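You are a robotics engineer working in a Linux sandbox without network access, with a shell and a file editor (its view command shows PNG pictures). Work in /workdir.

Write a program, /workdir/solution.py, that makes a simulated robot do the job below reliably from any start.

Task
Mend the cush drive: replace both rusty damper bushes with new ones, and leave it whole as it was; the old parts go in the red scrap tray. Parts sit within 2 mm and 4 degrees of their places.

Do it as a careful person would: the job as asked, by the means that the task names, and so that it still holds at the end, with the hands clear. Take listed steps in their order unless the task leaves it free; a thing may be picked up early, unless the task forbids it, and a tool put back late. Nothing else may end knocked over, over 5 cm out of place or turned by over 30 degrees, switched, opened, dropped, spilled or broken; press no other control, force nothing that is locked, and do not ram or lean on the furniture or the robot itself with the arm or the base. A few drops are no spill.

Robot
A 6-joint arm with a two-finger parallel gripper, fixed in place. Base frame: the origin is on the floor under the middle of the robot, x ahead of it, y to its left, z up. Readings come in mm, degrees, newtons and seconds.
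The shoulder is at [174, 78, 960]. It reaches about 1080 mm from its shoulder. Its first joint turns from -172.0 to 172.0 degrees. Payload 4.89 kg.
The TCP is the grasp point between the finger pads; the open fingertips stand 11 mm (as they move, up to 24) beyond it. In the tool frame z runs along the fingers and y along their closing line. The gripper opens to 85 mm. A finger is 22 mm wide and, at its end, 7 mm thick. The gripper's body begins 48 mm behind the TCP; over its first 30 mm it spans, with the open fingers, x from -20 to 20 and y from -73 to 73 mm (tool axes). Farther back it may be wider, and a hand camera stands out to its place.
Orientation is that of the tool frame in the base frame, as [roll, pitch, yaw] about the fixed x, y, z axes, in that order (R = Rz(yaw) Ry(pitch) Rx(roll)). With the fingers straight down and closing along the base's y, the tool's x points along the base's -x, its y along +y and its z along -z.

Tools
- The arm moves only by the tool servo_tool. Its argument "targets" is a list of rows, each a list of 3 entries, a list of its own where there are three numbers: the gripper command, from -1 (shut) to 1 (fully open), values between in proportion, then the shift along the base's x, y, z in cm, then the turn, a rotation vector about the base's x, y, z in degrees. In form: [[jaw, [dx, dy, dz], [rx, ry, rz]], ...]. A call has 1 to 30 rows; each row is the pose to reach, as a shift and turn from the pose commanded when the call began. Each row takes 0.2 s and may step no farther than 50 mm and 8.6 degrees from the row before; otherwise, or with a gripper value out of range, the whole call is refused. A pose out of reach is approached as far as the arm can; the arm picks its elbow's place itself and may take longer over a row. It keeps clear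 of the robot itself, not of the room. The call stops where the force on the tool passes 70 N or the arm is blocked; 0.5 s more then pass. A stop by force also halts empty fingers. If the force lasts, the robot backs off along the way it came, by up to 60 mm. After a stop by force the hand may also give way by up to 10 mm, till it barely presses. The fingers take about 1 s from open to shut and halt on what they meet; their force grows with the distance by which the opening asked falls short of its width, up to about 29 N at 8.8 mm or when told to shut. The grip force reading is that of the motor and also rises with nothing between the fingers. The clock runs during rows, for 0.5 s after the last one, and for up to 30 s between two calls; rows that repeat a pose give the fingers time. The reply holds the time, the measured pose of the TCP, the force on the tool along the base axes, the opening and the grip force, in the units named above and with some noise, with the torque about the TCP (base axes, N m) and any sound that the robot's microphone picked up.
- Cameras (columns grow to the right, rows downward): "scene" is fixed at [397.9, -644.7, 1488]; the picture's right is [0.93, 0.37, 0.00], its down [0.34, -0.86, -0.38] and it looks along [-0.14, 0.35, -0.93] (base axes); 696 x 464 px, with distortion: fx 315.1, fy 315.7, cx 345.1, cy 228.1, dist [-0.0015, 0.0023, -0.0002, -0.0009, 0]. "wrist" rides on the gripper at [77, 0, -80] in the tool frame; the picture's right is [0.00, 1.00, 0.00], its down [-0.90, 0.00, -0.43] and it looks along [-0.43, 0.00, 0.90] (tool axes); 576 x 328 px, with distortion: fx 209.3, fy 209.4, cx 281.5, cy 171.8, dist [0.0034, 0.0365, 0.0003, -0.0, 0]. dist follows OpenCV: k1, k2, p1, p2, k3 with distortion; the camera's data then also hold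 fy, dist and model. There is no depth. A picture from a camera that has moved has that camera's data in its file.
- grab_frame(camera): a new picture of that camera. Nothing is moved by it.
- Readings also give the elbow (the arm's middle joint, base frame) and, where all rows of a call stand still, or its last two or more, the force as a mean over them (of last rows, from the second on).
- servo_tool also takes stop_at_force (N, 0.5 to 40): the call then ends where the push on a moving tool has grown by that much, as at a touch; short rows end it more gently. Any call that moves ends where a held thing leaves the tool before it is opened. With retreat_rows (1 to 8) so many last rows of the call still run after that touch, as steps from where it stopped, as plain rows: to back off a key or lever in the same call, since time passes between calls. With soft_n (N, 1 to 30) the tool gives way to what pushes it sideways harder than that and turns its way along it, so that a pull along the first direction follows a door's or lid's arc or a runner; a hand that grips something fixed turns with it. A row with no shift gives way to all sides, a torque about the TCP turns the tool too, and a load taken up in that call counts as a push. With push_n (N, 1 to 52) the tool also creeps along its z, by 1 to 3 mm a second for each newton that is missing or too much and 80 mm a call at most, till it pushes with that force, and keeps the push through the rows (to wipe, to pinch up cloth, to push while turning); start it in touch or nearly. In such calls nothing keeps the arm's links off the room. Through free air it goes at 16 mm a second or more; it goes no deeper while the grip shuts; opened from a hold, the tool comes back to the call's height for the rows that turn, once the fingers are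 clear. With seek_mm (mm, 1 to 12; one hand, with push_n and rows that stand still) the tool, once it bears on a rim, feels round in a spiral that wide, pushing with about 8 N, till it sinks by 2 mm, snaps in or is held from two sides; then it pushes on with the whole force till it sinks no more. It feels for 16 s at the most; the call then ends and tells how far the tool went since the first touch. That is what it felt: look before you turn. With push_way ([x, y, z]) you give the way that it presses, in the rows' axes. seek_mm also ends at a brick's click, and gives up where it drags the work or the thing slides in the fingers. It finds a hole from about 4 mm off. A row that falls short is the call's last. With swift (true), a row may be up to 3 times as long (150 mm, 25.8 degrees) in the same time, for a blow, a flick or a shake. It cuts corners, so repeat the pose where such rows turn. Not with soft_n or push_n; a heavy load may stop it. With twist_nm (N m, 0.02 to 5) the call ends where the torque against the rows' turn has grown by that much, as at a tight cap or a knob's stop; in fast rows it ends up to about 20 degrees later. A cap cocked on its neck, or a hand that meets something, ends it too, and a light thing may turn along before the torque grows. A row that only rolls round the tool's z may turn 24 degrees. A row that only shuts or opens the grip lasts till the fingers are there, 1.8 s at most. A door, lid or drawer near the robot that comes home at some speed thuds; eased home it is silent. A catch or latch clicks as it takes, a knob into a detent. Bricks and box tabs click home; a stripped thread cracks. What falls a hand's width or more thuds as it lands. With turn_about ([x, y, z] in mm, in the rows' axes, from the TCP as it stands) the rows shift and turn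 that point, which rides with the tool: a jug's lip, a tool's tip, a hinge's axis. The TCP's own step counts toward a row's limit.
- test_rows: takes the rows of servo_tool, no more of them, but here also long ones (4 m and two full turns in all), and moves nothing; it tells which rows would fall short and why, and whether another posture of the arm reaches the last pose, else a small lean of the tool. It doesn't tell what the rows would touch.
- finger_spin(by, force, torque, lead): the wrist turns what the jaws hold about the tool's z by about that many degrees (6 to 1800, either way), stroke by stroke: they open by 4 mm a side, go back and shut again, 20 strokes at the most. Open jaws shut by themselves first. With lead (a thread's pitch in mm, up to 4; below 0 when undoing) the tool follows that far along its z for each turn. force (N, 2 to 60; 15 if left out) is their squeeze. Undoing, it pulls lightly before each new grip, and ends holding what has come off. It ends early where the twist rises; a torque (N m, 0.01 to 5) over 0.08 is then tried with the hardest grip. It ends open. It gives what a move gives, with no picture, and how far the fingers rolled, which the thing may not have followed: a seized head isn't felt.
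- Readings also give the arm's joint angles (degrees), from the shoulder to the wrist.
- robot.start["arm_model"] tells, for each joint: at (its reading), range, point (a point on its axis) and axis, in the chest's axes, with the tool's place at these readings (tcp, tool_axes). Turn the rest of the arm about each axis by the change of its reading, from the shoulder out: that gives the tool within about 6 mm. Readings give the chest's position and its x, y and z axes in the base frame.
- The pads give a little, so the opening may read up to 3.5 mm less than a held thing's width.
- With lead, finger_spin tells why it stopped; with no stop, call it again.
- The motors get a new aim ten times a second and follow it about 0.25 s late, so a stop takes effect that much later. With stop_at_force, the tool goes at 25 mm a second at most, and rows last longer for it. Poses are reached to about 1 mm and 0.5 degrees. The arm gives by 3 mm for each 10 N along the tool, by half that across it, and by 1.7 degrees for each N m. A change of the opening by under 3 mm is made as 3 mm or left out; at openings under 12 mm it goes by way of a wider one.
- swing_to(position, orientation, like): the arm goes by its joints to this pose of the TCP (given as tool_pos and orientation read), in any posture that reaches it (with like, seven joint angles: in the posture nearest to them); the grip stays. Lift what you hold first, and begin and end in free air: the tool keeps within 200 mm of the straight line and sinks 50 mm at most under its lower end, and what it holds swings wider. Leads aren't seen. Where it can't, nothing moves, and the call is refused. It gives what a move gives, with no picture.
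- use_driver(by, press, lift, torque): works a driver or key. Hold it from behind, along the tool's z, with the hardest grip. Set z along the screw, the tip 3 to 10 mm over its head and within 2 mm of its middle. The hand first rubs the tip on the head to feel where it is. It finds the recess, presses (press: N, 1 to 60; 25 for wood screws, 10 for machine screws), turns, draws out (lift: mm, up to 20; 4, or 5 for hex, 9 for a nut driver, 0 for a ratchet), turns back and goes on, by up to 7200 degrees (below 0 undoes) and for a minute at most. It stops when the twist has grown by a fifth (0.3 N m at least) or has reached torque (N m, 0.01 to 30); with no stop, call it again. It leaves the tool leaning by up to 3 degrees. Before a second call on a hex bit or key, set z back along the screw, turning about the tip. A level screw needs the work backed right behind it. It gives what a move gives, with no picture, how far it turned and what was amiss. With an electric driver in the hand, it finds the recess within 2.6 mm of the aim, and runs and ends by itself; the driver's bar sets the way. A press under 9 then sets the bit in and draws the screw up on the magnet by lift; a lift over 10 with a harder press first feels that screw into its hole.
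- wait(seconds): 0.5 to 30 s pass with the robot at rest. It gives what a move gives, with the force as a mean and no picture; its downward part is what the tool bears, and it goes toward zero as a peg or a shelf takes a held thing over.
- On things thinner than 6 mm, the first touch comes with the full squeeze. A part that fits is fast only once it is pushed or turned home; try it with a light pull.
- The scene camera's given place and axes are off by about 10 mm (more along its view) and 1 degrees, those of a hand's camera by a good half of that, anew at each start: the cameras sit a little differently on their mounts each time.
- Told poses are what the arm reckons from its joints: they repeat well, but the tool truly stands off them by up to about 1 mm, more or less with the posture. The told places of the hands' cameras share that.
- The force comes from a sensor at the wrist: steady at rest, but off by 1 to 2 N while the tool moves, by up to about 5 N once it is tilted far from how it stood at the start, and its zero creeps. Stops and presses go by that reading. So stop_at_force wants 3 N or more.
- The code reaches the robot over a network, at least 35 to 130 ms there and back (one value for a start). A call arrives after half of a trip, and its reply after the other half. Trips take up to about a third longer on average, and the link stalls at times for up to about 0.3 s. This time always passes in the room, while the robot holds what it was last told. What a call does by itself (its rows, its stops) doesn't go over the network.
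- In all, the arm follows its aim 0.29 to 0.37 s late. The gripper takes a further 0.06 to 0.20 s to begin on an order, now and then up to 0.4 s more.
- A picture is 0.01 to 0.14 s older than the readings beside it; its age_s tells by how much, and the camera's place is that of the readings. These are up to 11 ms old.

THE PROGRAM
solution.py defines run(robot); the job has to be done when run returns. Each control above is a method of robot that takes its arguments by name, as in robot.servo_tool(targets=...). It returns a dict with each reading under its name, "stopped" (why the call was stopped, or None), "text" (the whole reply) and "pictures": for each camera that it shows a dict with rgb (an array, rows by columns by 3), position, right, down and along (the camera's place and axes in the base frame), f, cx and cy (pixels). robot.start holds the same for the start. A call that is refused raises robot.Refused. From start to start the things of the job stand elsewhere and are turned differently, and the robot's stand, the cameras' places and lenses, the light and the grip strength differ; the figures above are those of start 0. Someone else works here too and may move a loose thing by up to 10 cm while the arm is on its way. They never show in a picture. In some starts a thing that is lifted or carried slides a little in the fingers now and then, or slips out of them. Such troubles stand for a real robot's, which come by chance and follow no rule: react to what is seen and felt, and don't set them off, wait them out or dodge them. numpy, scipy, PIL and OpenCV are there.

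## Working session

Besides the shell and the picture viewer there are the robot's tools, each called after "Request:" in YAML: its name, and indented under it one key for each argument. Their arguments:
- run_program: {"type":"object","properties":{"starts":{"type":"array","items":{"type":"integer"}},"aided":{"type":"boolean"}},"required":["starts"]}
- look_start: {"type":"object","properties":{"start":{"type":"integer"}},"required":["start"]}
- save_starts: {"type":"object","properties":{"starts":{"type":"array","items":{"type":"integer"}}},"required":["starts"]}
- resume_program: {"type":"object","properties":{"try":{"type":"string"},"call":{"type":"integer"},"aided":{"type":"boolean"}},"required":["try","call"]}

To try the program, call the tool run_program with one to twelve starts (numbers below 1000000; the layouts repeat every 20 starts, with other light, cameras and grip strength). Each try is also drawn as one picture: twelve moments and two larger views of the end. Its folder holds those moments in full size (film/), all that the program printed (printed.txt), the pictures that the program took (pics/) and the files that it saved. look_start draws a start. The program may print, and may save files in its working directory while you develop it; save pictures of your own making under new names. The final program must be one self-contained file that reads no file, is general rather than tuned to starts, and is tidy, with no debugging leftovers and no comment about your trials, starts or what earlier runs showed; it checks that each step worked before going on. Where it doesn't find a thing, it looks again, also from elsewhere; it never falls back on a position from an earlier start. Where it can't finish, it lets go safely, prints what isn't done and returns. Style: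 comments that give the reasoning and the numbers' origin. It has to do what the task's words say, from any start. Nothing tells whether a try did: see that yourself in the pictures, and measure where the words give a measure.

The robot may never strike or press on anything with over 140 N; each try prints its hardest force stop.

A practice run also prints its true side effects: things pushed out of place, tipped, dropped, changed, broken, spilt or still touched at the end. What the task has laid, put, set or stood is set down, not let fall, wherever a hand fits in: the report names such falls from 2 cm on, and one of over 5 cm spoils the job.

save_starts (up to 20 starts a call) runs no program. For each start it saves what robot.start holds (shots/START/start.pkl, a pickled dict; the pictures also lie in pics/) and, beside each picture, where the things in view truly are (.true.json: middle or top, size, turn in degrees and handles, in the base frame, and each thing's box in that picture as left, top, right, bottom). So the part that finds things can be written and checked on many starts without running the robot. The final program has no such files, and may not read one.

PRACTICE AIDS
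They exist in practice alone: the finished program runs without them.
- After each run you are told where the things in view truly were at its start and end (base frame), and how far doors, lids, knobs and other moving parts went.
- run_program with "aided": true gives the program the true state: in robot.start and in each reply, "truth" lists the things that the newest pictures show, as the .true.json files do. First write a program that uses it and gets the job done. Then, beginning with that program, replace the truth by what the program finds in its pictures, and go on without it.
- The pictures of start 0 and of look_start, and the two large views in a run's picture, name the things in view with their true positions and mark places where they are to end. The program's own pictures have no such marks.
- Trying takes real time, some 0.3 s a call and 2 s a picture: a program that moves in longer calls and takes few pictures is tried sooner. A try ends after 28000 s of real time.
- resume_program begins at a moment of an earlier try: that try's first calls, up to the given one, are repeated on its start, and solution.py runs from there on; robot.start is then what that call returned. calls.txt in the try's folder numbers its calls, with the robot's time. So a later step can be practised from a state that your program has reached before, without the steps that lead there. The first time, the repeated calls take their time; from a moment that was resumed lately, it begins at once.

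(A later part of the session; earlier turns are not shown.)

Request:
run_program:
  starts: [76,110,111,112,113,114,115,116,117,118,119,120]

```text
start 76: the program ran to its end; ended at 394 s after 212 calls; force stops 0; side effects: none; picture: runs/030_start76/film.png
truly, at the start (base frame, mm): damper bush middle [236.0, -777.0, 755.0], turned -12.0 degrees; damper bush middle [242.0, -637.0, 755.0], turned 70.0 degrees; sprocket carrier middle [410.0, -685.0, 829.0], turned -180.0 degrees; cush scrap top [55.0, -665.0, 744.0], turned -180.0 degrees
truly, at the end (base frame, mm): sprocket carrier middle [410.0, -685.0, 829.0], turned 180.0 degrees; rusty damper bush middle [59.0, -643.0, 759.0], turned -141.0 degrees; rusty damper bush middle [56.0, -687.0, 759.0], turned -135.0 degrees; cush scrap top [55.0, -665.0, 744.0], turned -180.0 degrees; steel plate middle [618.0, -618.0, 750.0], turned -159.0 degrees; pressure plate middle [618.0, -762.0, 760.0], turned -170.0 degrees; cush drive leaflet middle [314.0, -955.0, 873.0], turned -176.0 degrees; plate rest middle [688.0, -690.0, 744.0], turned -180.0 degrees; steel plate middle [758.0, -618.0, 750.0], turned -173.0 degrees; steel plate middle [758.0, -762.0, 750.0], turned -145.0 degrees; red scrap tray middle [55.0, -665.0, 753.0], turned -180.0 degrees
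Done 394.1

start 110: the program ran to its end; ended at 616 s after 318 calls; force stops 0; side effects: none; picture: runs/030_start110/film.png
truly, at the start (base frame, mm): damper bush middle [633.0, 623.0, 755.0], turned 49.0 degrees; damper bush middle [337.0, 666.0, 755.0], turned 132.0 degrees; damper bush middle [265.0, 732.0, 807.0], turned -45.0 degrees; sprocket carrier middle [265.0, 774.0, 829.0], turned -45.0 degrees; cush scrap top [444.0, 576.0, 744.0], turned -126.0 degrees
truly, at the end (base frame, mm): sprocket carrier middle [265.0, 774.0, 829.0], turned -45.0 degrees; rusty damper bush middle [458.0, 596.0, 759.0], turned 11.0 degrees; rusty damper bush middle [432.0, 555.0, 759.0], turned 14.0 degrees; cush scrap top [444.0, 576.0, 744.0], turned -126.0 degrees; steel plate middle [71.0, 874.0, 750.0], turned -24.0 degrees; pressure plate middle [172.0, 976.0, 760.0], turned -35.0 degrees; red scrap tray middle [444.0, 576.0, 753.0], turned -126.0 degrees; plate rest middle [72.0, 974.0, 744.0], turned -45.0 degrees; cush drive leaflet middle [562.0, 924.0, 873.0], turned -36.0 degrees; steel plate middle [-28.0, 973.0, 750.0], turned -38.0 degrees; steel plate middle [73.0, 1075.0, 750.0], turned -10.0 degrees
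SLIP carry 32.0 call 77 [ 42.  -0. 135.] from [42.  0. 83.]
SLIP carry 42.0 call 268 [207. -15. 104.] from [207. -15.  54.]
Done 616.0

start 111: the program ran to its end; ended at 409 s after 212 calls; force stops 0; side effects: none; picture: runs/030_start111/film.png
truly, at the start (base frame, mm): damper bush middle [561.0, -402.0, 755.0], turned 148.0 degrees; damper bush middle [379.0, -568.0, 755.0], turned -97.0 degrees; damper bush middle [556.0, -230.0, 807.0], turned -135.0 degrees; sprocket carrier middle [597.0, -230.0, 829.0], turned -135.0 degrees; cush scrap top [405.0, -347.0, 744.0], turned -53.0 degrees; red scrap tray middle [405.0, -347.0, 753.0], turned -53.0 degrees
truly, at the end (base frame, mm): sprocket carrier middle [597.0, -230.0, 829.0], turned -135.0 degrees; rusty damper bush middle [389.0, -329.0, 759.0], turned -93.0 degrees; rusty damper bush middle [422.0, -364.0, 759.0], turned -90.0 degrees; cush scrap top [405.0, -347.0, 744.0], turned -53.0 degrees; steel plate middle [697.0, -35.0, 750.0], turned -114.0 degrees; pressure plate middle [799.0, -137.0, 760.0], turned -125.0 degrees; red scrap tray middle [405.0, -347.0, 753.0], turned -53.0 degrees; plate rest middle [798.0, -37.0, 744.0], turned -135.0 degrees; cush drive leaflet middle [644.0, -571.0, 873.0], turned -131.0 degrees; steel plate middle [796.0, 64.0, 750.0], turned -128.0 degrees; steel plate middle [898.0, -38.0, 750.0], turned -100.0 degrees
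Done 409.1

start 112: the program ran to its end; ended at 433 s after 239 calls; force stops 0; side effects: none; picture: runs/030_start112/film.png
truly, at the start (base frame, mm): damper bush middle [576.0, 398.0, 755.0], turned 139.0 degrees; damper bush middle [492.0, 395.0, 755.0], turned -80.0 degrees; damper bush middle [301.0, 485.0, 807.0], turned -45.0 degrees; sprocket carrier middle [301.0, 527.0, 829.0], turned -45.0 degrees; cush scrap top [537.0, 262.0, 744.0], turned -45.0 degrees; pressure plate middle [208.0, 728.0, 760.0], turned -35.0 degrees; steel plate middle [106.0, 626.0, 750.0], turned -24.0 degrees; cush drive leaflet middle [693.0, 613.0, 873.0], turned -34.0 degrees; red scrap tray middle [537.0, 262.0, 753.0], turned -45.0 degrees
truly, at the end (base frame, mm): damper bush middle [300.0, 485.0, 807.0], turned -45.0 degrees; sprocket carrier middle [300.0, 527.0, 829.0], turned -45.0 degrees; rusty damper bush middle [559.0, 270.0, 759.0], turned -16.0 degrees; rusty damper bush middle [516.0, 249.0, 759.0], turned -19.0 degrees; cush scrap top [537.0, 262.0, 744.0], turned -45.0 degrees; steel plate middle [106.0, 626.0, 750.0], turned -24.0 degrees; pressure plate middle [208.0, 728.0, 760.0], turned -35.0 degrees; plate rest middle [107.0, 727.0, 744.0], turned -45.0 degrees; steel plate middle [7.0, 725.0, 750.0], turned -38.0 degrees; steel plate middle [109.0, 827.0, 750.0], turned -10.0 degrees; red scrap tray middle [537.0, 262.0, 753.0], turned -45.0 degrees; cush drive leaflet middle [693.0, 613.0, 873.0], turned -34.0 degrees
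SLIP carry 42.0 call 189 [  72. -180.  104.] from [  72. -180.   54.]
Done 433.4

start 113: the program ran to its end; ended at 383 s after 209 calls; force stops 0; side effects: none; picture: runs/030_start113/film.png
truly, at the start (base frame, mm): damper bush middle [875.0, 37.0, 755.0], turned -146.0 degrees; damper bush middle [896.0, -166.0, 755.0], turned -34.0 degrees; sprocket carrier middle [735.0, 210.0, 829.0], turned -90.0 degrees; cush scrap top [742.0, -86.0, 744.0], turned -21.0 degrees; red scrap tray middle [742.0, -86.0, 753.0], turned -21.0 degrees
truly, at the end (base frame, mm): sprocket carrier middle [735.0, 210.0, 829.0], turned -90.0 degrees; rusty damper bush middle [768.0, -89.0, 759.0], turned -52.0 degrees; rusty damper bush middle [720.0, -85.0, 759.0], turned -50.0 degrees; cush scrap top [742.0, -86.0, 744.0], turned -21.0 degrees; steel plate middle [668.0, 418.0, 750.0], turned -69.0 degrees; pressure plate middle [812.0, 418.0, 760.0], turned -80.0 degrees; plate rest middle [740.0, 488.0, 744.0], turned -90.0 degrees; red scrap tray middle [742.0, -86.0, 753.0], turned -21.0 degrees; cush drive leaflet middle [1070.0, 31.0, 873.0], turned -81.0 degrees; steel plate middle [668.0, 558.0, 750.0], turned -83.0 degrees; steel plate middle [812.0, 558.0, 750.0], turned -55.0 degrees
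Done 382.9

start 114: the program ran to its end; ended at 461 s after 238 calls; force stops 0; side effects: none; picture: runs/030_start114/film.png
truly, at the start (base frame, mm): damper bush middle [718.0, 181.0, 755.0], turned 176.0 degrees; damper bush middle [663.0, 80.0, 755.0], turned -147.0 degrees; damper bush middle [605.0, 280.0, 807.0], turned -90.0 degrees; sprocket carrier middle [635.0, 310.0, 829.0], turned -90.0 degrees; cush scrap top [704.0, -123.0, 744.0], turned -57.0 degrees; red scrap tray middle [704.0, -123.0, 753.0], turned -57.0 degrees
truly, at the end (base frame, mm): sprocket carrier middle [635.0, 310.0, 829.0], turned -90.0 degrees; rusty damper bush middle [725.0, -129.0, 759.0], turned -57.0 degrees; rusty damper bush middle [677.0, -121.0, 759.0], turned -8.0 degrees; cush scrap top [704.0, -123.0, 744.0], turned -57.0 degrees; steel plate middle [568.0, 518.0, 750.0], turned -69.0 degrees; pressure plate middle [712.0, 518.0, 760.0], turned -80.0 degrees; plate rest middle [640.0, 588.0, 744.0], turned -90.0 degrees; cush drive leaflet middle [952.0, 226.0, 873.0], turned -83.0 degrees; steel plate middle [568.0, 658.0, 750.0], turned -83.0 degrees; steel plate middle [712.0, 658.0, 750.0], turned -55.0 degrees
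SLIP carry 32.0 call 97 [  42. -431.   90.] from [-30.  30.  83.]
Done 461.1

start 115: the program ran to its end; ended at 376 s after 208 calls; force stops 0; side effects: none; picture: runs/030_start115/film.png
truly, at the start (base frame, mm): damper bush middle [639.0, -77.0, 755.0], turned 114.0 degrees; damper bush middle [645.0, 46.0, 755.0], turned -138.0 degrees; sprocket carrier middle [535.0, 210.0, 829.0], turned -90.0 degrees; cush scrap top [498.0, -4.0, 744.0], turned 121.0 degrees; steel plate middle [468.0, 418.0, 750.0], turned -69.0 degrees; steel plate middle [468.0, 558.0, 750.0], turned -83.0 degrees; plate rest middle [540.0, 488.0, 744.0], turned -90.0 degrees; pressure plate middle [612.0, 418.0, 760.0], turned -80.0 degrees
truly, at the end (base frame, mm): sprocket carrier middle [535.0, 210.0, 829.0], turned -90.0 degrees; rusty damper bush middle [472.0, -7.0, 759.0], turned -45.0 degrees; rusty damper bush middle [520.0, -7.0, 759.0], turned -46.0 degrees; cush scrap top [498.0, -4.0, 744.0], turned 121.0 degrees; steel plate middle [468.0, 418.0, 750.0], turned -69.0 degrees; pressure plate middle [612.0, 418.0, 760.0], turned -80.0 degrees; red scrap tray middle [498.0, -4.0, 753.0], turned 121.0 degrees; plate rest middle [540.0, 488.0, 744.0], turned -90.0 degrees; cush drive leaflet middle [878.0, 45.0, 873.0], turned -97.0 degrees; steel plate middle [468.0, 558.0, 750.0], turned -83.0 degrees; steel plate middle [612.0, 558.0, 750.0], turned -55.0 degrees
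Done 376.2

start 116: the program ran to its end; ended at 420 s after 215 calls; force stops 0; side effects: none; picture: runs/030_start116/film.png
truly, at the start (base frame, mm): damper bush middle [236.0, -777.0, 755.0], turned -12.0 degrees; damper bush middle [242.0, -637.0, 755.0], turned 70.0 degrees; sprocket carrier middle [410.0, -685.0, 829.0], turned -180.0 degrees; rusty damper bush middle [440.0, -655.0, 807.0], turned -180.0 degrees; cush scrap top [55.0, -665.0, 744.0], turned -180.0 degrees
truly, at the end (base frame, mm): sprocket carrier middle [410.0, -685.0, 829.0], turned 180.0 degrees; rusty damper bush middle [57.0, -639.0, 759.0], turned -135.0 degrees; rusty damper bush middle [56.0, -688.0, 759.0], turned -135.0 degrees; cush scrap top [55.0, -665.0, 744.0], turned -180.0 degrees; steel plate middle [618.0, -618.0, 750.0], turned -159.0 degrees; pressure plate middle [618.0, -762.0, 760.0], turned -170.0 degrees; cush drive leaflet middle [314.0, -955.0, 873.0], turned -176.0 degrees; plate rest middle [688.0, -690.0, 744.0], turned -180.0 degrees; steel plate middle [758.0, -618.0, 750.0], turned -173.0 degrees; steel plate middle [758.0, -762.0, 750.0], turned -145.0 degrees; red scrap tray middle [55.0, -665.0, 753.0], turned -180.0 degrees
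Done 420.4

start 117: the program ran to its end; ended at 397 s after 210 calls; force stops 0; side effects: none; picture: runs/030_start117/film.png
truly, at the start (base frame, mm): damper bush middle [457.0, -322.0, 755.0], turned 63.0 degrees; damper bush middle [534.0, -330.0, 755.0], turned 129.0 degrees; sprocket carrier middle [668.0, -159.0, 829.0], turned -135.0 degrees; rusty damper bush middle [668.0, -117.0, 807.0], turned -135.0 degrees; cush scrap top [430.0, -445.0, 744.0], turned 48.0 degrees
truly, at the end (base frame, mm): sprocket carrier middle [668.0, -159.0, 829.0], turned -135.0 degrees; rusty damper bush middle [411.0, -427.0, 759.0], turned -90.0 degrees; rusty damper bush middle [447.0, -466.0, 759.0], turned -95.0 degrees; cush scrap top [430.0, -445.0, 744.0], turned 48.0 degrees; steel plate middle [768.0, 35.0, 750.0], turned -114.0 degrees; pressure plate middle [870.0, -66.0, 760.0], turned -125.0 degrees; plate rest middle [868.0, 34.0, 744.0], turned -135.0 degrees; cush drive leaflet middle [796.0, -466.0, 873.0], turned -148.0 degrees; steel plate middle [867.0, 134.0, 750.0], turned -128.0 degrees; steel plate middle [969.0, 33.0, 750.0], turned -100.0 degrees; red scrap tray middle [430.0, -445.0, 753.0], turned 48.0 degrees
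Done 397.1

start 118: the program ran to its end; ended at 388 s after 209 calls; force stops 0; side effects: none; picture: runs/030_start118/film.png
truly, at the start (base frame, mm): damper bush middle [617.0, 39.0, 755.0], turned -104.0 degrees; damper bush middle [637.0, 164.0, 755.0], turned -174.0 degrees; sprocket carrier middle [535.0, 310.0, 829.0], turned -90.0 degrees; cush scrap top [490.0, 123.0, 744.0], turned 54.0 degrees; red scrap tray middle [490.0, 123.0, 753.0], turned 54.0 degrees; cush drive leaflet middle [878.0, 154.0, 873.0], turned -77.0 degrees
truly, at the end (base frame, mm): sprocket carrier middle [535.0, 310.0, 829.0], turned -90.0 degrees; rusty damper bush middle [513.0, 131.0, 759.0], turned -29.0 degrees; rusty damper bush middle [468.0, 115.0, 759.0], turned -25.0 degrees; cush scrap top [490.0, 123.0, 744.0], turned 54.0 degrees; red scrap tray middle [490.0, 123.0, 753.0], turned 54.0 degrees; steel plate middle [468.0, 518.0, 750.0], turned -69.0 degrees; pressure plate middle [612.0, 518.0, 760.0], turned -80.0 degrees; plate rest middle [540.0, 588.0, 744.0], turned -90.0 degrees; cush drive leaflet middle [878.0, 154.0, 873.0], turned -77.0 degrees; steel plate middle [468.0, 658.0, 750.0], turned -83.0 degrees; steel plate middle [612.0, 658.0, 750.0], turned -55.0 degrees
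Done 388.2

start 119: the program ran to its end; ended at 436 s after 232 calls; force stops 0; side effects: none; picture: runs/030_start119/film.png
truly, at the start (base frame, mm): damper bush middle [695.0, -7.0, 755.0], turned 150.0 degrees; damper bush middle [697.0, 87.0, 755.0], turned 42.0 degrees; sprocket carrier middle [585.0, 310.0, 829.0], turned -90.0 degrees; cush scrap top [553.0, 135.0, 744.0], turned -51.0 degrees; red scrap tray middle [553.0, 135.0, 753.0], turned -51.0 degrees; cush drive leaflet middle [900.0, 209.0, 873.0], turned -96.0 degrees
truly, at the end (base frame, mm): sprocket carrier middle [585.0, 310.0, 829.0], turned -90.0 degrees; rusty damper bush middle [575.0, 139.0, 759.0], turned -32.0 degrees; rusty damper bush middle [529.0, 126.0, 759.0], turned -30.0 degrees; cush scrap top [553.0, 135.0, 744.0], turned -51.0 degrees; red scrap tray middle [553.0, 135.0, 753.0], turned -51.0 degrees; steel plate middle [518.0, 518.0, 750.0], turned -69.0 degrees; pressure plate middle [662.0, 518.0, 760.0], turned -80.0 degrees; plate rest middle [590.0, 588.0, 744.0], turned -90.0 degrees; cush drive leaflet middle [900.0, 209.0, 873.0], turned -96.0 degrees; steel plate middle [518.0, 658.0, 750.0], turned -83.0 degrees; steel plate middle [662.0, 658.0, 750.0], turned -55.0 degrees
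SLIP carry 32.0 call 79 [ 30. -30. 142.] from [ 30. -30.  83.]
Done 436.3

start 120: the program ran to its end; ended at 414 s after 244 calls; force stops 0; side effects: none; picture: runs/030_start120/film.png
truly, at the start (base frame, mm): damper bush middle [167.0, -772.0, 755.0], turned 7.0 degrees; damper bush middle [90.0, -671.0, 755.0], turned -130.0 degrees; sprocket carrier middle [310.0, -685.0, 829.0], turned 180.0 degrees; cush scrap top [-20.0, -795.0, 744.0], turned -19.0 degrees
truly, at the end (base frame, mm): sprocket carrier middle [310.0, -685.0, 829.0], turned 180.0 degrees; rusty damper bush middle [-18.0, -772.0, 759.0], turned -140.0 degrees; rusty damper bush middle [-22.0, -820.0, 759.0], turned -141.0 degrees; cush scrap top [-20.0, -795.0, 744.0], turned -19.0 degrees; steel plate middle [518.0, -618.0, 750.0], turned -159.0 degrees; pressure plate middle [518.0, -762.0, 760.0], turned -170.0 degrees; plate rest middle [588.0, -690.0, 744.0], turned -180.0 degrees; cush drive leaflet middle [156.0, -1021.0, 873.0], turned 175.0 degrees; red scrap tray middle [-20.0, -795.0, 753.0], turned -19.0 degrees; steel plate middle [658.0, -618.0, 750.0], turned -173.0 degrees; steel plate middle [658.0, -762.0, 750.0], turned -145.0 degrees
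SLIP carry 42.0 call 58 [  0.  -0. 175.] from [ -0.   0. 116.]
Done 414.4
```

```bash
cd /workdir && ls dev dev/parts && wc -l dev/parts/* && cat dev/build.sh
```

```text
dev:
a.png
b.png
base.py
build.sh
ed.py
lib.py
mont.py
parts
parts_v1
parts_v2
s.sh
s2.sh
sc0.png
sc12.png
sc18.png
sc6.png
surveys.pkl
t1.py
t10.py
t11.py
t12.py
t13.py
t14.py
t15.py
t16.py
t17.py
t18.py
t19.py
t2.py
t20.py
t21.py
t22.py
t23.py
t24.py
t3.py
t4.py
t5.py
t6.py
t7.py
t8.py
t9.py
v0.py
w.png

dev/parts:
10_head.py
20_arm.py
30_view.py
40_find.py
45_fit.py
50_job.py
90_dev.py
   95 dev/parts/10_head.py
  150 dev/parts/20_arm.py
  195 dev/parts/30_view.py
  144 dev/parts/40_find.py
  142 dev/parts/45_fit.py
  736 dev/parts/50_job.py
  120 dev/parts/90_dev.py
 1582 total
#!/bin/bash
cd /workdir/dev
if [ "$1" = final ]; then cat parts/[1-7]*.py | grep -v '# DEV' > ../solution.py; else cat parts/*.py > ../solution.py; fi
python3 -m py_compile ../solution.py && wc -l ../solution.py
```

```bash
cd /workdir && cp solution.py /tmp/sol_dev_v3.py && dev/build.sh final && wc -l solution.py && sed -n 1,420p solution.py
```

```text
1447 ../solution.py
1447 solution.py
"""Mend the cush drive: lift the sprocket carrier off, swap the rusty damper bushes, refit it.

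Lengths are in mm, angles in degrees, forces in N, places in the robot's base frame.
"""
import cv2
import numpy as np
from scipy import ndimage
from scipy.optimize import least_squares, minimize
from scipy.spatial.transform import Rotation

UP = np.array([0.0, 0.0, 1.0])

# The parts, as measured by camera and by touch. Heights count from the bench top.
BUSH_R, BUSH_H = 16.0, 31.0
POCKET_CIRCLE = 42.0      # radius on which the four pockets, and the carrier's pins, lie
POCKET_RIM = 71.0
BUSH_SEATED = 83.0        # top of a bush that is home: it stands 12 proud of its pocket
AXLE_TOP = 121.5
HUB_R = 76.0
CARRIER_H = 54.0          # from the pins' ends to the top of the boss
BOSS_SEATED = 116.0       # top of the boss when the carrier is home
BOSS_R = 21.0
DISC_DROP = 18.0          # the yellow sprocket's upper face lies this far under the boss's top
DISC_R = 76.0
TRAY_SIDE, TRAY_RIM, TRAY_FLOOR = 125.0, 26.0, 4.0

OLD_GRIP = 10.7           # how deep the fingers take a seated bush, of the 12 that it stands proud
NEW_GRIP = 20.0           # and a free one, which has to withstand the push into its pocket
CROSSING = 195.0          # TCP height for the empty hand; it is also that of the carrier over the axle
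HEADROOM = 16.0           # under a carried part: it may slide down in the fingers by about 10
OVERVIEW = 300.0          # TCP height for wide views; the standing leaflets reach to about 270

# Circular edges on the top faces: (radius, +1 where it gets brighter outward, else -1).
BOSS_EDGES = ((16.85, 1),)
BUSH_EDGES = ((6.7, 1), (8.8, -1), (14.2, 1))


class GiveUp(Exception):
    """The job can't go on."""


class Slipped(Exception):
    """The held part has left the fingers."""


def heading(angle):
    return np.array([np.cos(np.radians(angle)), np.sin(np.radians(angle)), 0.0])


def bearing(vector):
    return float(np.degrees(np.arctan2(vector[1], vector[0])))


def wrap(angle, period=360.0):
    return (angle + period / 2) % period - period / 2


def at_height(point, z):
    return np.array([point[0], point[1], z], float)


def apart(a, b):
    """Distance seen from above."""
    return float(np.hypot(a[0] - b[0], a[1] - b[1]))


def turn(vector):
    return Rotation.from_rotvec(vector, degrees=True).as_matrix()


def tilt_of(axis):
    return float(np.degrees(np.arccos(np.clip(axis[2], -1.0, 1.0))))


def lean_of(axis):
    """The level rotation vector that takes the vertical to `axis`."""
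    return heading(bearing(axis) + 90) * tilt_of(axis)


def tilted(axis):
    """The base axes, leant over so that z lies along `axis`."""
    return turn(lean_of(axis))


def pointing_down(yaw):
    """Tool axes with the fingers down and the hand camera standing out toward `yaw`."""
    x = heading(yaw)
    return np.column_stack([x, np.cross(-UP, x), -UP])


def tip_reach(opening):
    """How far the fingertips stand beyond the TCP (felt on a table at these openings)."""
    return float(np.interp(opening, [20, 32, 42, 55, 70, 85], [24.0, 23.0, 22.1, 20.0, 16.2, 10.7]))


# ---------------------------------------------------------------------------------- the arm

class Arm:
    """Straight moves to absolute poses, on top of servo_tool's relative rows."""

    def __init__(self, robot):
        self.robot = robot
        self.note(robot.start)
        self.aim, self.aim_axes = self.pos, self.axes
        self.jaw = self.opening
        self.holding = None       # width of the held part
        self.base = np.array(robot.start["arm_model"]["point"][0]) + robot.start["chest position"]

    def note(self, reply):
        self.pos = np.array(reply["tool_pos"], float)
        self.axes = Rotation.from_euler("xyz", reply["orientation"], degrees=True).as_matrix()
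        self.force = np.array(reply.get("mean force", reply["contact_force"]), float)
        self.opening = reply["opening"]

    def easy_yaw(self, point):
        """Camera toward the robot: mid-range for the wrist, and away from what stands behind."""
        return bearing(self.base - point)

    def reach(self, z):
        """Radius round the first joint that the upright tool reaches. From the arm model: upper
        arm and forearm are 817 together (800 keeps the elbow bent), and the wrist lies 100 inside
        and 242 above the TCP."""
        return 100.0 + np.sqrt(max(800.0 ** 2 - (z + 242.0 - self.base[2]) ** 2, 0.0))

    def within_reach(self, point):
        """The point, drawn in toward the robot as far as needed."""
        share = min(1.0, self.reach(point[2]) / apart(point, self.base))
        return at_height(self.base + (point - self.base) * share, point[2])

    def rows(self, shifts, turns):
        jaw = float(np.clip(self.jaw / 42.5 - 1.0, -1.0, 1.0))
        return [[jaw, (s / 10.0).tolist(), t.tolist()] for s, t in zip(shifts, turns)]

    def spin_to(self, axes):
        return Rotation.from_matrix(axes @ self.aim_axes.T).as_rotvec(degrees=True)

    def can_reach(self, point, axes):
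        rows = self.rows([point - self.aim], [self.spin_to(axes)])
        return "fall short" not in self.robot.test_rows(targets=rows)["text"]

    def send(self, shifts, turns, **options):
        """One servo call. Returns why it stopped, or an empty string."""
        reply = self.robot.servo_tool(targets=self.rows(shifts, turns), **options)
        self.note(reply)
        stopped = reply["stopped"] or ""
        end, end_axes = self.aim + shifts[-1], turn(turns[-1]) @ self.aim_axes
        if "measured one" in stopped or "out of reach" in reply["text"] or "soft_n" in options:
            end, end_axes = self.pos, self.axes
        elif stopped:
            length = max(float(shifts[-1] @ shifts[-1]), 1e-6)
            share = float(np.clip((self.pos - self.aim) @ shifts[-1] / length, 0.0, 1.0))
            end, end_axes = self.aim + shifts[-1] * share, turn(turns[-1] * share) @ self.aim_axes
        # Each call lands about 0.4 off its aim, independently, so the aim is kept by dead
        # reckoning; in free air it is drawn gently to the reading so that it can't drift.
        if not options:
            end = end + 0.2 * (self.pos - end)
            lean = Rotation.from_matrix(self.axes @ end_axes.T).as_rotvec(degrees=True)
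            end_axes = turn(0.2 * lean) @ end_axes
        self.aim, self.aim_axes = end, end_axes
        if self.holding and ("left the tool" in stopped or self.opening < self.holding - 6.0):
            self.holding = None
            raise Slipped
        return stopped

    def travel(self, point, axes, step, **options):
        """Rows along a straight line, at most `step` and 7 degrees each, 30 to a call."""
        axes = self.aim_axes if axes is None else axes
        for _ in range(6):
            shift, spin = point - self.aim, self.spin_to(axes)
            count = int(np.ceil(max(np.linalg.norm(shift) / step, np.linalg.norm(spin) / 7.0, 1.0)))
            shares = np.arange(1, min(count, 30) + 1)[:, None] / count
            stopped = self.send(shift * shares, spin * shares, **options)
            if stopped or count <= 30:
                break
        return stopped

    def approach(self, point, axes=None, step=30.0):
        """Move through free air as far as the arm can. True if it got there."""
        if axes is not None:
            # The last joint has no full turn, so long turns pass through its mid-range.
            easy = self.easy_yaw((self.aim + point) / 2)
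            now, then = (wrap(bearing(a[:, 0]) - easy) for a in (self.aim_axes, axes))
            if abs(now - then) > 170.0:
                self.approach((self.aim + point) / 2, pointing_down(easy + (now + then) / 2), step)
        left = np.inf
        while np.linalg.norm(self.pos - point) < left - 4.0:
            left = np.linalg.norm(self.pos - point)
            stopped = self.travel(point, axes, step)
            if stopped:
                raise GiveUp(f"the arm was stopped on its way: {stopped}")
            if np.linalg.norm(self.pos - point) < 4.0:
                return True
            # Far round, a straight line leads the elbow into the robot's own mast. Swinging the
            # first joint on a little gets it past.
            swing = wrap(bearing(point - self.base) - bearing(self.pos - self.base))
            if abs(swing) > 8.0 and not self.holding:
                turned = turn(np.copysign(8.0, swing) * UP) @ (self.pos - self.base)
                self.travel(self.base + turned, None, step)
        # A row that falls short ends the call, so the turn is finished on the spot.
        self.aim = self.pos
        self.travel(self.pos, axes, step)
        return False

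    def go(self, point, axes=None, step=30.0):
        if not self.approach(point, axes, step):
            raise GiveUp(f"the arm can't reach {np.round(point)}")

    def feel(self, point, force, axes=None):
        """Move slowly until the push has grown by `force`. True if something was met."""
        return bool(self.travel(point, axes, 2.5, stop_at_force=force))

    def creep(self, z):
        """Down toward `z`, 12 at most, at 2 mm a second and giving way sideways, so that a chamfer
        can lead the held part. A push of 5 N would tip it between the pads; this stops at 3."""
        point = at_height(self.aim, max(z, self.aim[2] - 11.9))
        return bool(self.travel(point, None, 0.4, stop_at_force=3.0, soft_n=1.0))

    def rise(self, z, step=10.0):
        """Straight up to `z`. Close in and far round, the elbow would meet the robot's own mast;
        the hand then edges outward, where it doesn't."""
        for _ in range(4):
            if self.aim[2] > z - 3.0 or self.approach(self.within_reach(at_height(self.aim, z)),
                                                      step=step):
                return
            self.approach(self.aim + 25.0 * heading(bearing(self.aim - self.base)))
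        raise GiveUp("the arm can't rise clear")

    def stay(self, rows=1, **options):
        return self.send(np.zeros((rows, 3)), np.zeros((rows, 3)), **options)

    def open(self, opening):
        self.holding = None
        if abs(opening - self.jaw) > 0.5:
            self.jaw = opening
            self.stay()

    def shut_on(self, width):
        """Grip with full force. True if the opening is that of the part."""
        self.jaw = 0.0
        self.stay()
        if abs(self.opening - width) < 2.0:
            self.holding = width
        return self.holding is not None


# ------------------------------------------------------------------------------ the cameras

def lens(picture, points):
    """Pixels of points given in the camera's axes (OpenCV's distortion model)."""
    depth = np.maximum(points[..., 2], 1.0)
    x, y = np.clip(points[..., 0] / depth, -3, 3), np.clip(points[..., 1] / depth, -3, 3)
    k1, k2, p1, p2, k3 = picture.get("dist", np.zeros(5))
    r2 = x * x + y * y
    gain = 1 + r2 * (k1 + r2 * (k2 + r2 * k3))
    u = x * gain + 2 * p1 * x * y + p2 * (r2 + 2 * x * x)
    v = y * gain + p1 * (r2 + 2 * y * y) + 2 * p2 * x * y
    return np.stack([picture["f"] * u + picture["cx"],
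                     picture.get("fy", picture["f"]) * v + picture["cy"]], -1)


def told_axes(picture):
    return Rotation.from_matrix(np.column_stack(
        [picture["right"], picture["down"], picture["along"]])).as_matrix()


def box(xs, ys, zs):
    return np.array([[x, y, z] for x in xs for y in ys for z in zs], float)


class Mount:
    """The hand camera's place on the tool: the told one plus a correction (shift, turn)."""

    def __init__(self, picture, tool_pos, tool_axes):
        self.told_pos = tool_axes.T @ (picture["position"] - tool_pos)
        self.told_axes = tool_axes.T @ told_axes(picture)
        self.correction = np.zeros(6)

    def pose(self, tool_pos, tool_axes):
        return (tool_pos + tool_axes @ (self.told_pos + self.correction[:3]),
                tool_axes @ turn(self.correction[3:]) @ self.told_axes)


class View:
    """A picture with its camera's pose. A hand-camera view follows later mount corrections.

    Colours are judged by red = ln(R/G) and yellow = ln(G/B), which shade doesn't change. The
    light's cast adds a constant to each; `cast` takes it off again.
    """

    def __init__(self, picture, cast=(0.0, 0.0), mount=None, tool=None, opening=85.0, laden=False):
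        self.picture, self.mount, self.tool = picture, mount, tool
        rgb = picture["rgb"].astype(np.float32)
        self.grey = rgb.mean(2)
        logs = np.log(cv2.GaussianBlur(rgb, (0, 0), 0.8) + 6.0)
        self.light = logs.mean(2)
        self.red = logs[..., 0] - logs[..., 1] - np.float32(cast[0])
        self.yellow = logs[..., 1] - logs[..., 2] - np.float32(cast[1])
        self.clear = np.ones(self.grey.shape, np.uint8)
        self.clear[[0, 1, -2, -1]] = self.clear[:, [0, 1, -2, -1]] = 0
        if mount:
            self.hide_hand(opening, laden)

    def pose(self):
        if self.mount:
            return self.mount.pose(*self.tool)
        return np.array(self.picture["position"], float), told_axes(self.picture)

    def hide_hand(self, opening, laden):
        """Mask the fingers, their links and a held bush, each as a slightly generous block."""
        half, tip = opening / 2, tip_reach(opening)
        blocks = [box((-18, 18), (-18, 18), (tip - 14, tip + 24))] if laden else []
        for side in (-1, 1):
            pad = box((-13, 13), (side * (half - 1.5), side * (half + 9)), (tip + 2,))
            knuckle = box((-14, 14), (side * (half - 1), side * (half + 15)), (tip - 39,))
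            link = box((-15, 15), (side * max(half - 14, 12), side * 66), (-58,))
            blocks += [np.vstack([pad, knuckle]), np.vstack([knuckle, link])]
        for block in blocks:
            pixels = self.project(self.tool[0] + block @ self.tool[1].T)
            cv2.fillConvexPoly(self.clear, cv2.convexHull(np.round(pixels).astype(np.int32)), 0)

    def project(self, points):
        pos, axes = self.pose()
        return lens(self.picture, (np.asarray(points, float) - pos) @ axes)

    def lookup(self, points):
        """A function that reads any layer of the picture at these points, and which are seen."""
        pixels = self.project(points).astype(np.float32)
        grid = pixels.reshape(-1, pixels.shape[-2], 2)

        def read(layer, mode=cv2.INTER_LINEAR):
            border = cv2.BORDER_CONSTANT if layer is self.clear else cv2.BORDER_REPLICATE
            return cv2.remap(layer, grid, None, mode, borderMode=border).reshape(pixels.shape[:-1])

        return read, read(self.clear, cv2.INTER_NEAREST) > 0


def level_grid(centre, half, cell, axes=np.eye(3)):
    """Points of a square patch of plane; its columns run along x and its rows along y."""
    ticks = np.arange(-round(half / cell), round(half / cell) + 1) * cell
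    x, y = np.meshgrid(ticks, ticks)
    return centre + x[..., None] * axes[:, 0] + y[..., None] * axes[:, 1]


def correlate(image, kernel):
    return cv2.filter2D(image.astype(np.float32), -1, kernel.astype(np.float32),
                        borderType=cv2.BORDER_CONSTANT)


def peak(score):
    return np.unravel_index(np.argmax(score), score.shape)


def peaks(score, grid, least, spacing, most=8):
    """(score, point) of each maximum over `least`, the highest first."""
    score, found = score.copy(), []
    while score.max() > least and len(found) < most:
        found.append((float(score.max()), grid[peak(score)]))
        score[np.linalg.norm(grid - found[-1][1], axis=-1) < spacing] = least
    return found


def colour_cast(picture):
    """The cast that brings the green bench top to its own colour, red -0.115 and yellow 0.115."""
    view = View(picture)
    green, warm = (view.yellow - view.red) / 2, (view.yellow + view.red) / 2
    bench = (abs(green - 0.12) < 0.04) & (abs(warm) < 0.17) & (view.grey > 50)
    if bench.sum() < 2000:
        return 0.0, 0.0
    return np.median(view.red[bench]) + 0.115, np.median(view.yellow[bench]) - 0.115


# ------------------------------------------------------------------------- finding the parts

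def find_sprocket(view, around, half, heights):
    """Best match of a level yellow annulus, grey inside, of the sprocket's size. The size sets
    the height, and rules out the smaller sprockets printed on the leaflet.
    Returns (contrast, centre); the real one scores over 0.25."""
    cell = 4.0
    radius = np.linalg.norm(level_grid(np.zeros(3), 96, cell), axis=-1)
    zones = [(radius > 52) & (radius < 69), radius < 28, (radius > 77) & (radius < 92)]
    best = (-1.0, None)
    for z in heights:
        grid = level_grid(at_height(around, z), half, cell)
        read, seen = view.lookup(grid)
        colour = np.clip(read(view.yellow), 0.0, 0.7) * seen
        shares = [correlate(seen, zone / zone.sum()) for zone in zones]
        ring, inside, outside = (correlate(colour, zone / zone.sum()) / np.maximum(share, 0.01)
                                 for zone, share in zip(zones, shares))
        score = (ring - np.maximum(inside, outside) - 0.3 * (inside + outside)) * (shares[0] > 0.6)
        if score.max() > best[0]:
            best = (float(score.max()), grid[peak(score)])
    return best


def ring_scores(view, grid, edges):
    """For each grid point, the share of gradients round it that point the way they would on these
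    edges, whatever their strength. The true centre scores 0.45 to 0.85, other things under 0.4."""
    cell = np.linalg.norm(grid[0, 1] - grid[0, 0])
    read, seen = view.lookup(grid)
    smooth = cv2.GaussianBlur(read(view.grey), (0, 0), 0.5 / cell)
    dy, dx = np.gradient(np.log(smooth + 8.0), cell)
    weight = seen / (np.hypot(dx, dy) + 0.06)
    x, y, _ = np.moveaxis(level_grid(np.zeros(3), edges[-1][0] + 2.0, cell), -1, 0)
    radius = np.hypot(x, y) + 1e-6
    kernel = sum(sign * np.exp(-(radius - r) ** 2 / 0.5) for r, sign in edges)
    kernel /= abs(kernel).sum() * radius
    return correlate(dx * weight, kernel * x) + correlate(dy * weight, kernel * y)


def find_rings(view, guess, edges, search, axis=UP):
    """Centre of concentric edges on the plane through `guess`, to about 0.1 pixel, or None."""
    axes = tilted(axis)
    grid = level_grid(guess, search + edges[-1][0] + 2.0, 0.5, axes)
    score = ring_scores(view, grid, edges) * (np.linalg.norm(grid - guess, axis=-1) <= search)
    centre = grid[peak(score)]
    # Refined by the edges along 48 spokes, and circles through them that shed outliers. Blur widens
    # thin rings, so each circle gets a radius of its own.
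    spokes = np.array([heading(a) for a in np.arange(0, 360, 7.5)])
    along = np.arange(-2.0, 2.01, 0.1)
    for _ in range(2):
```

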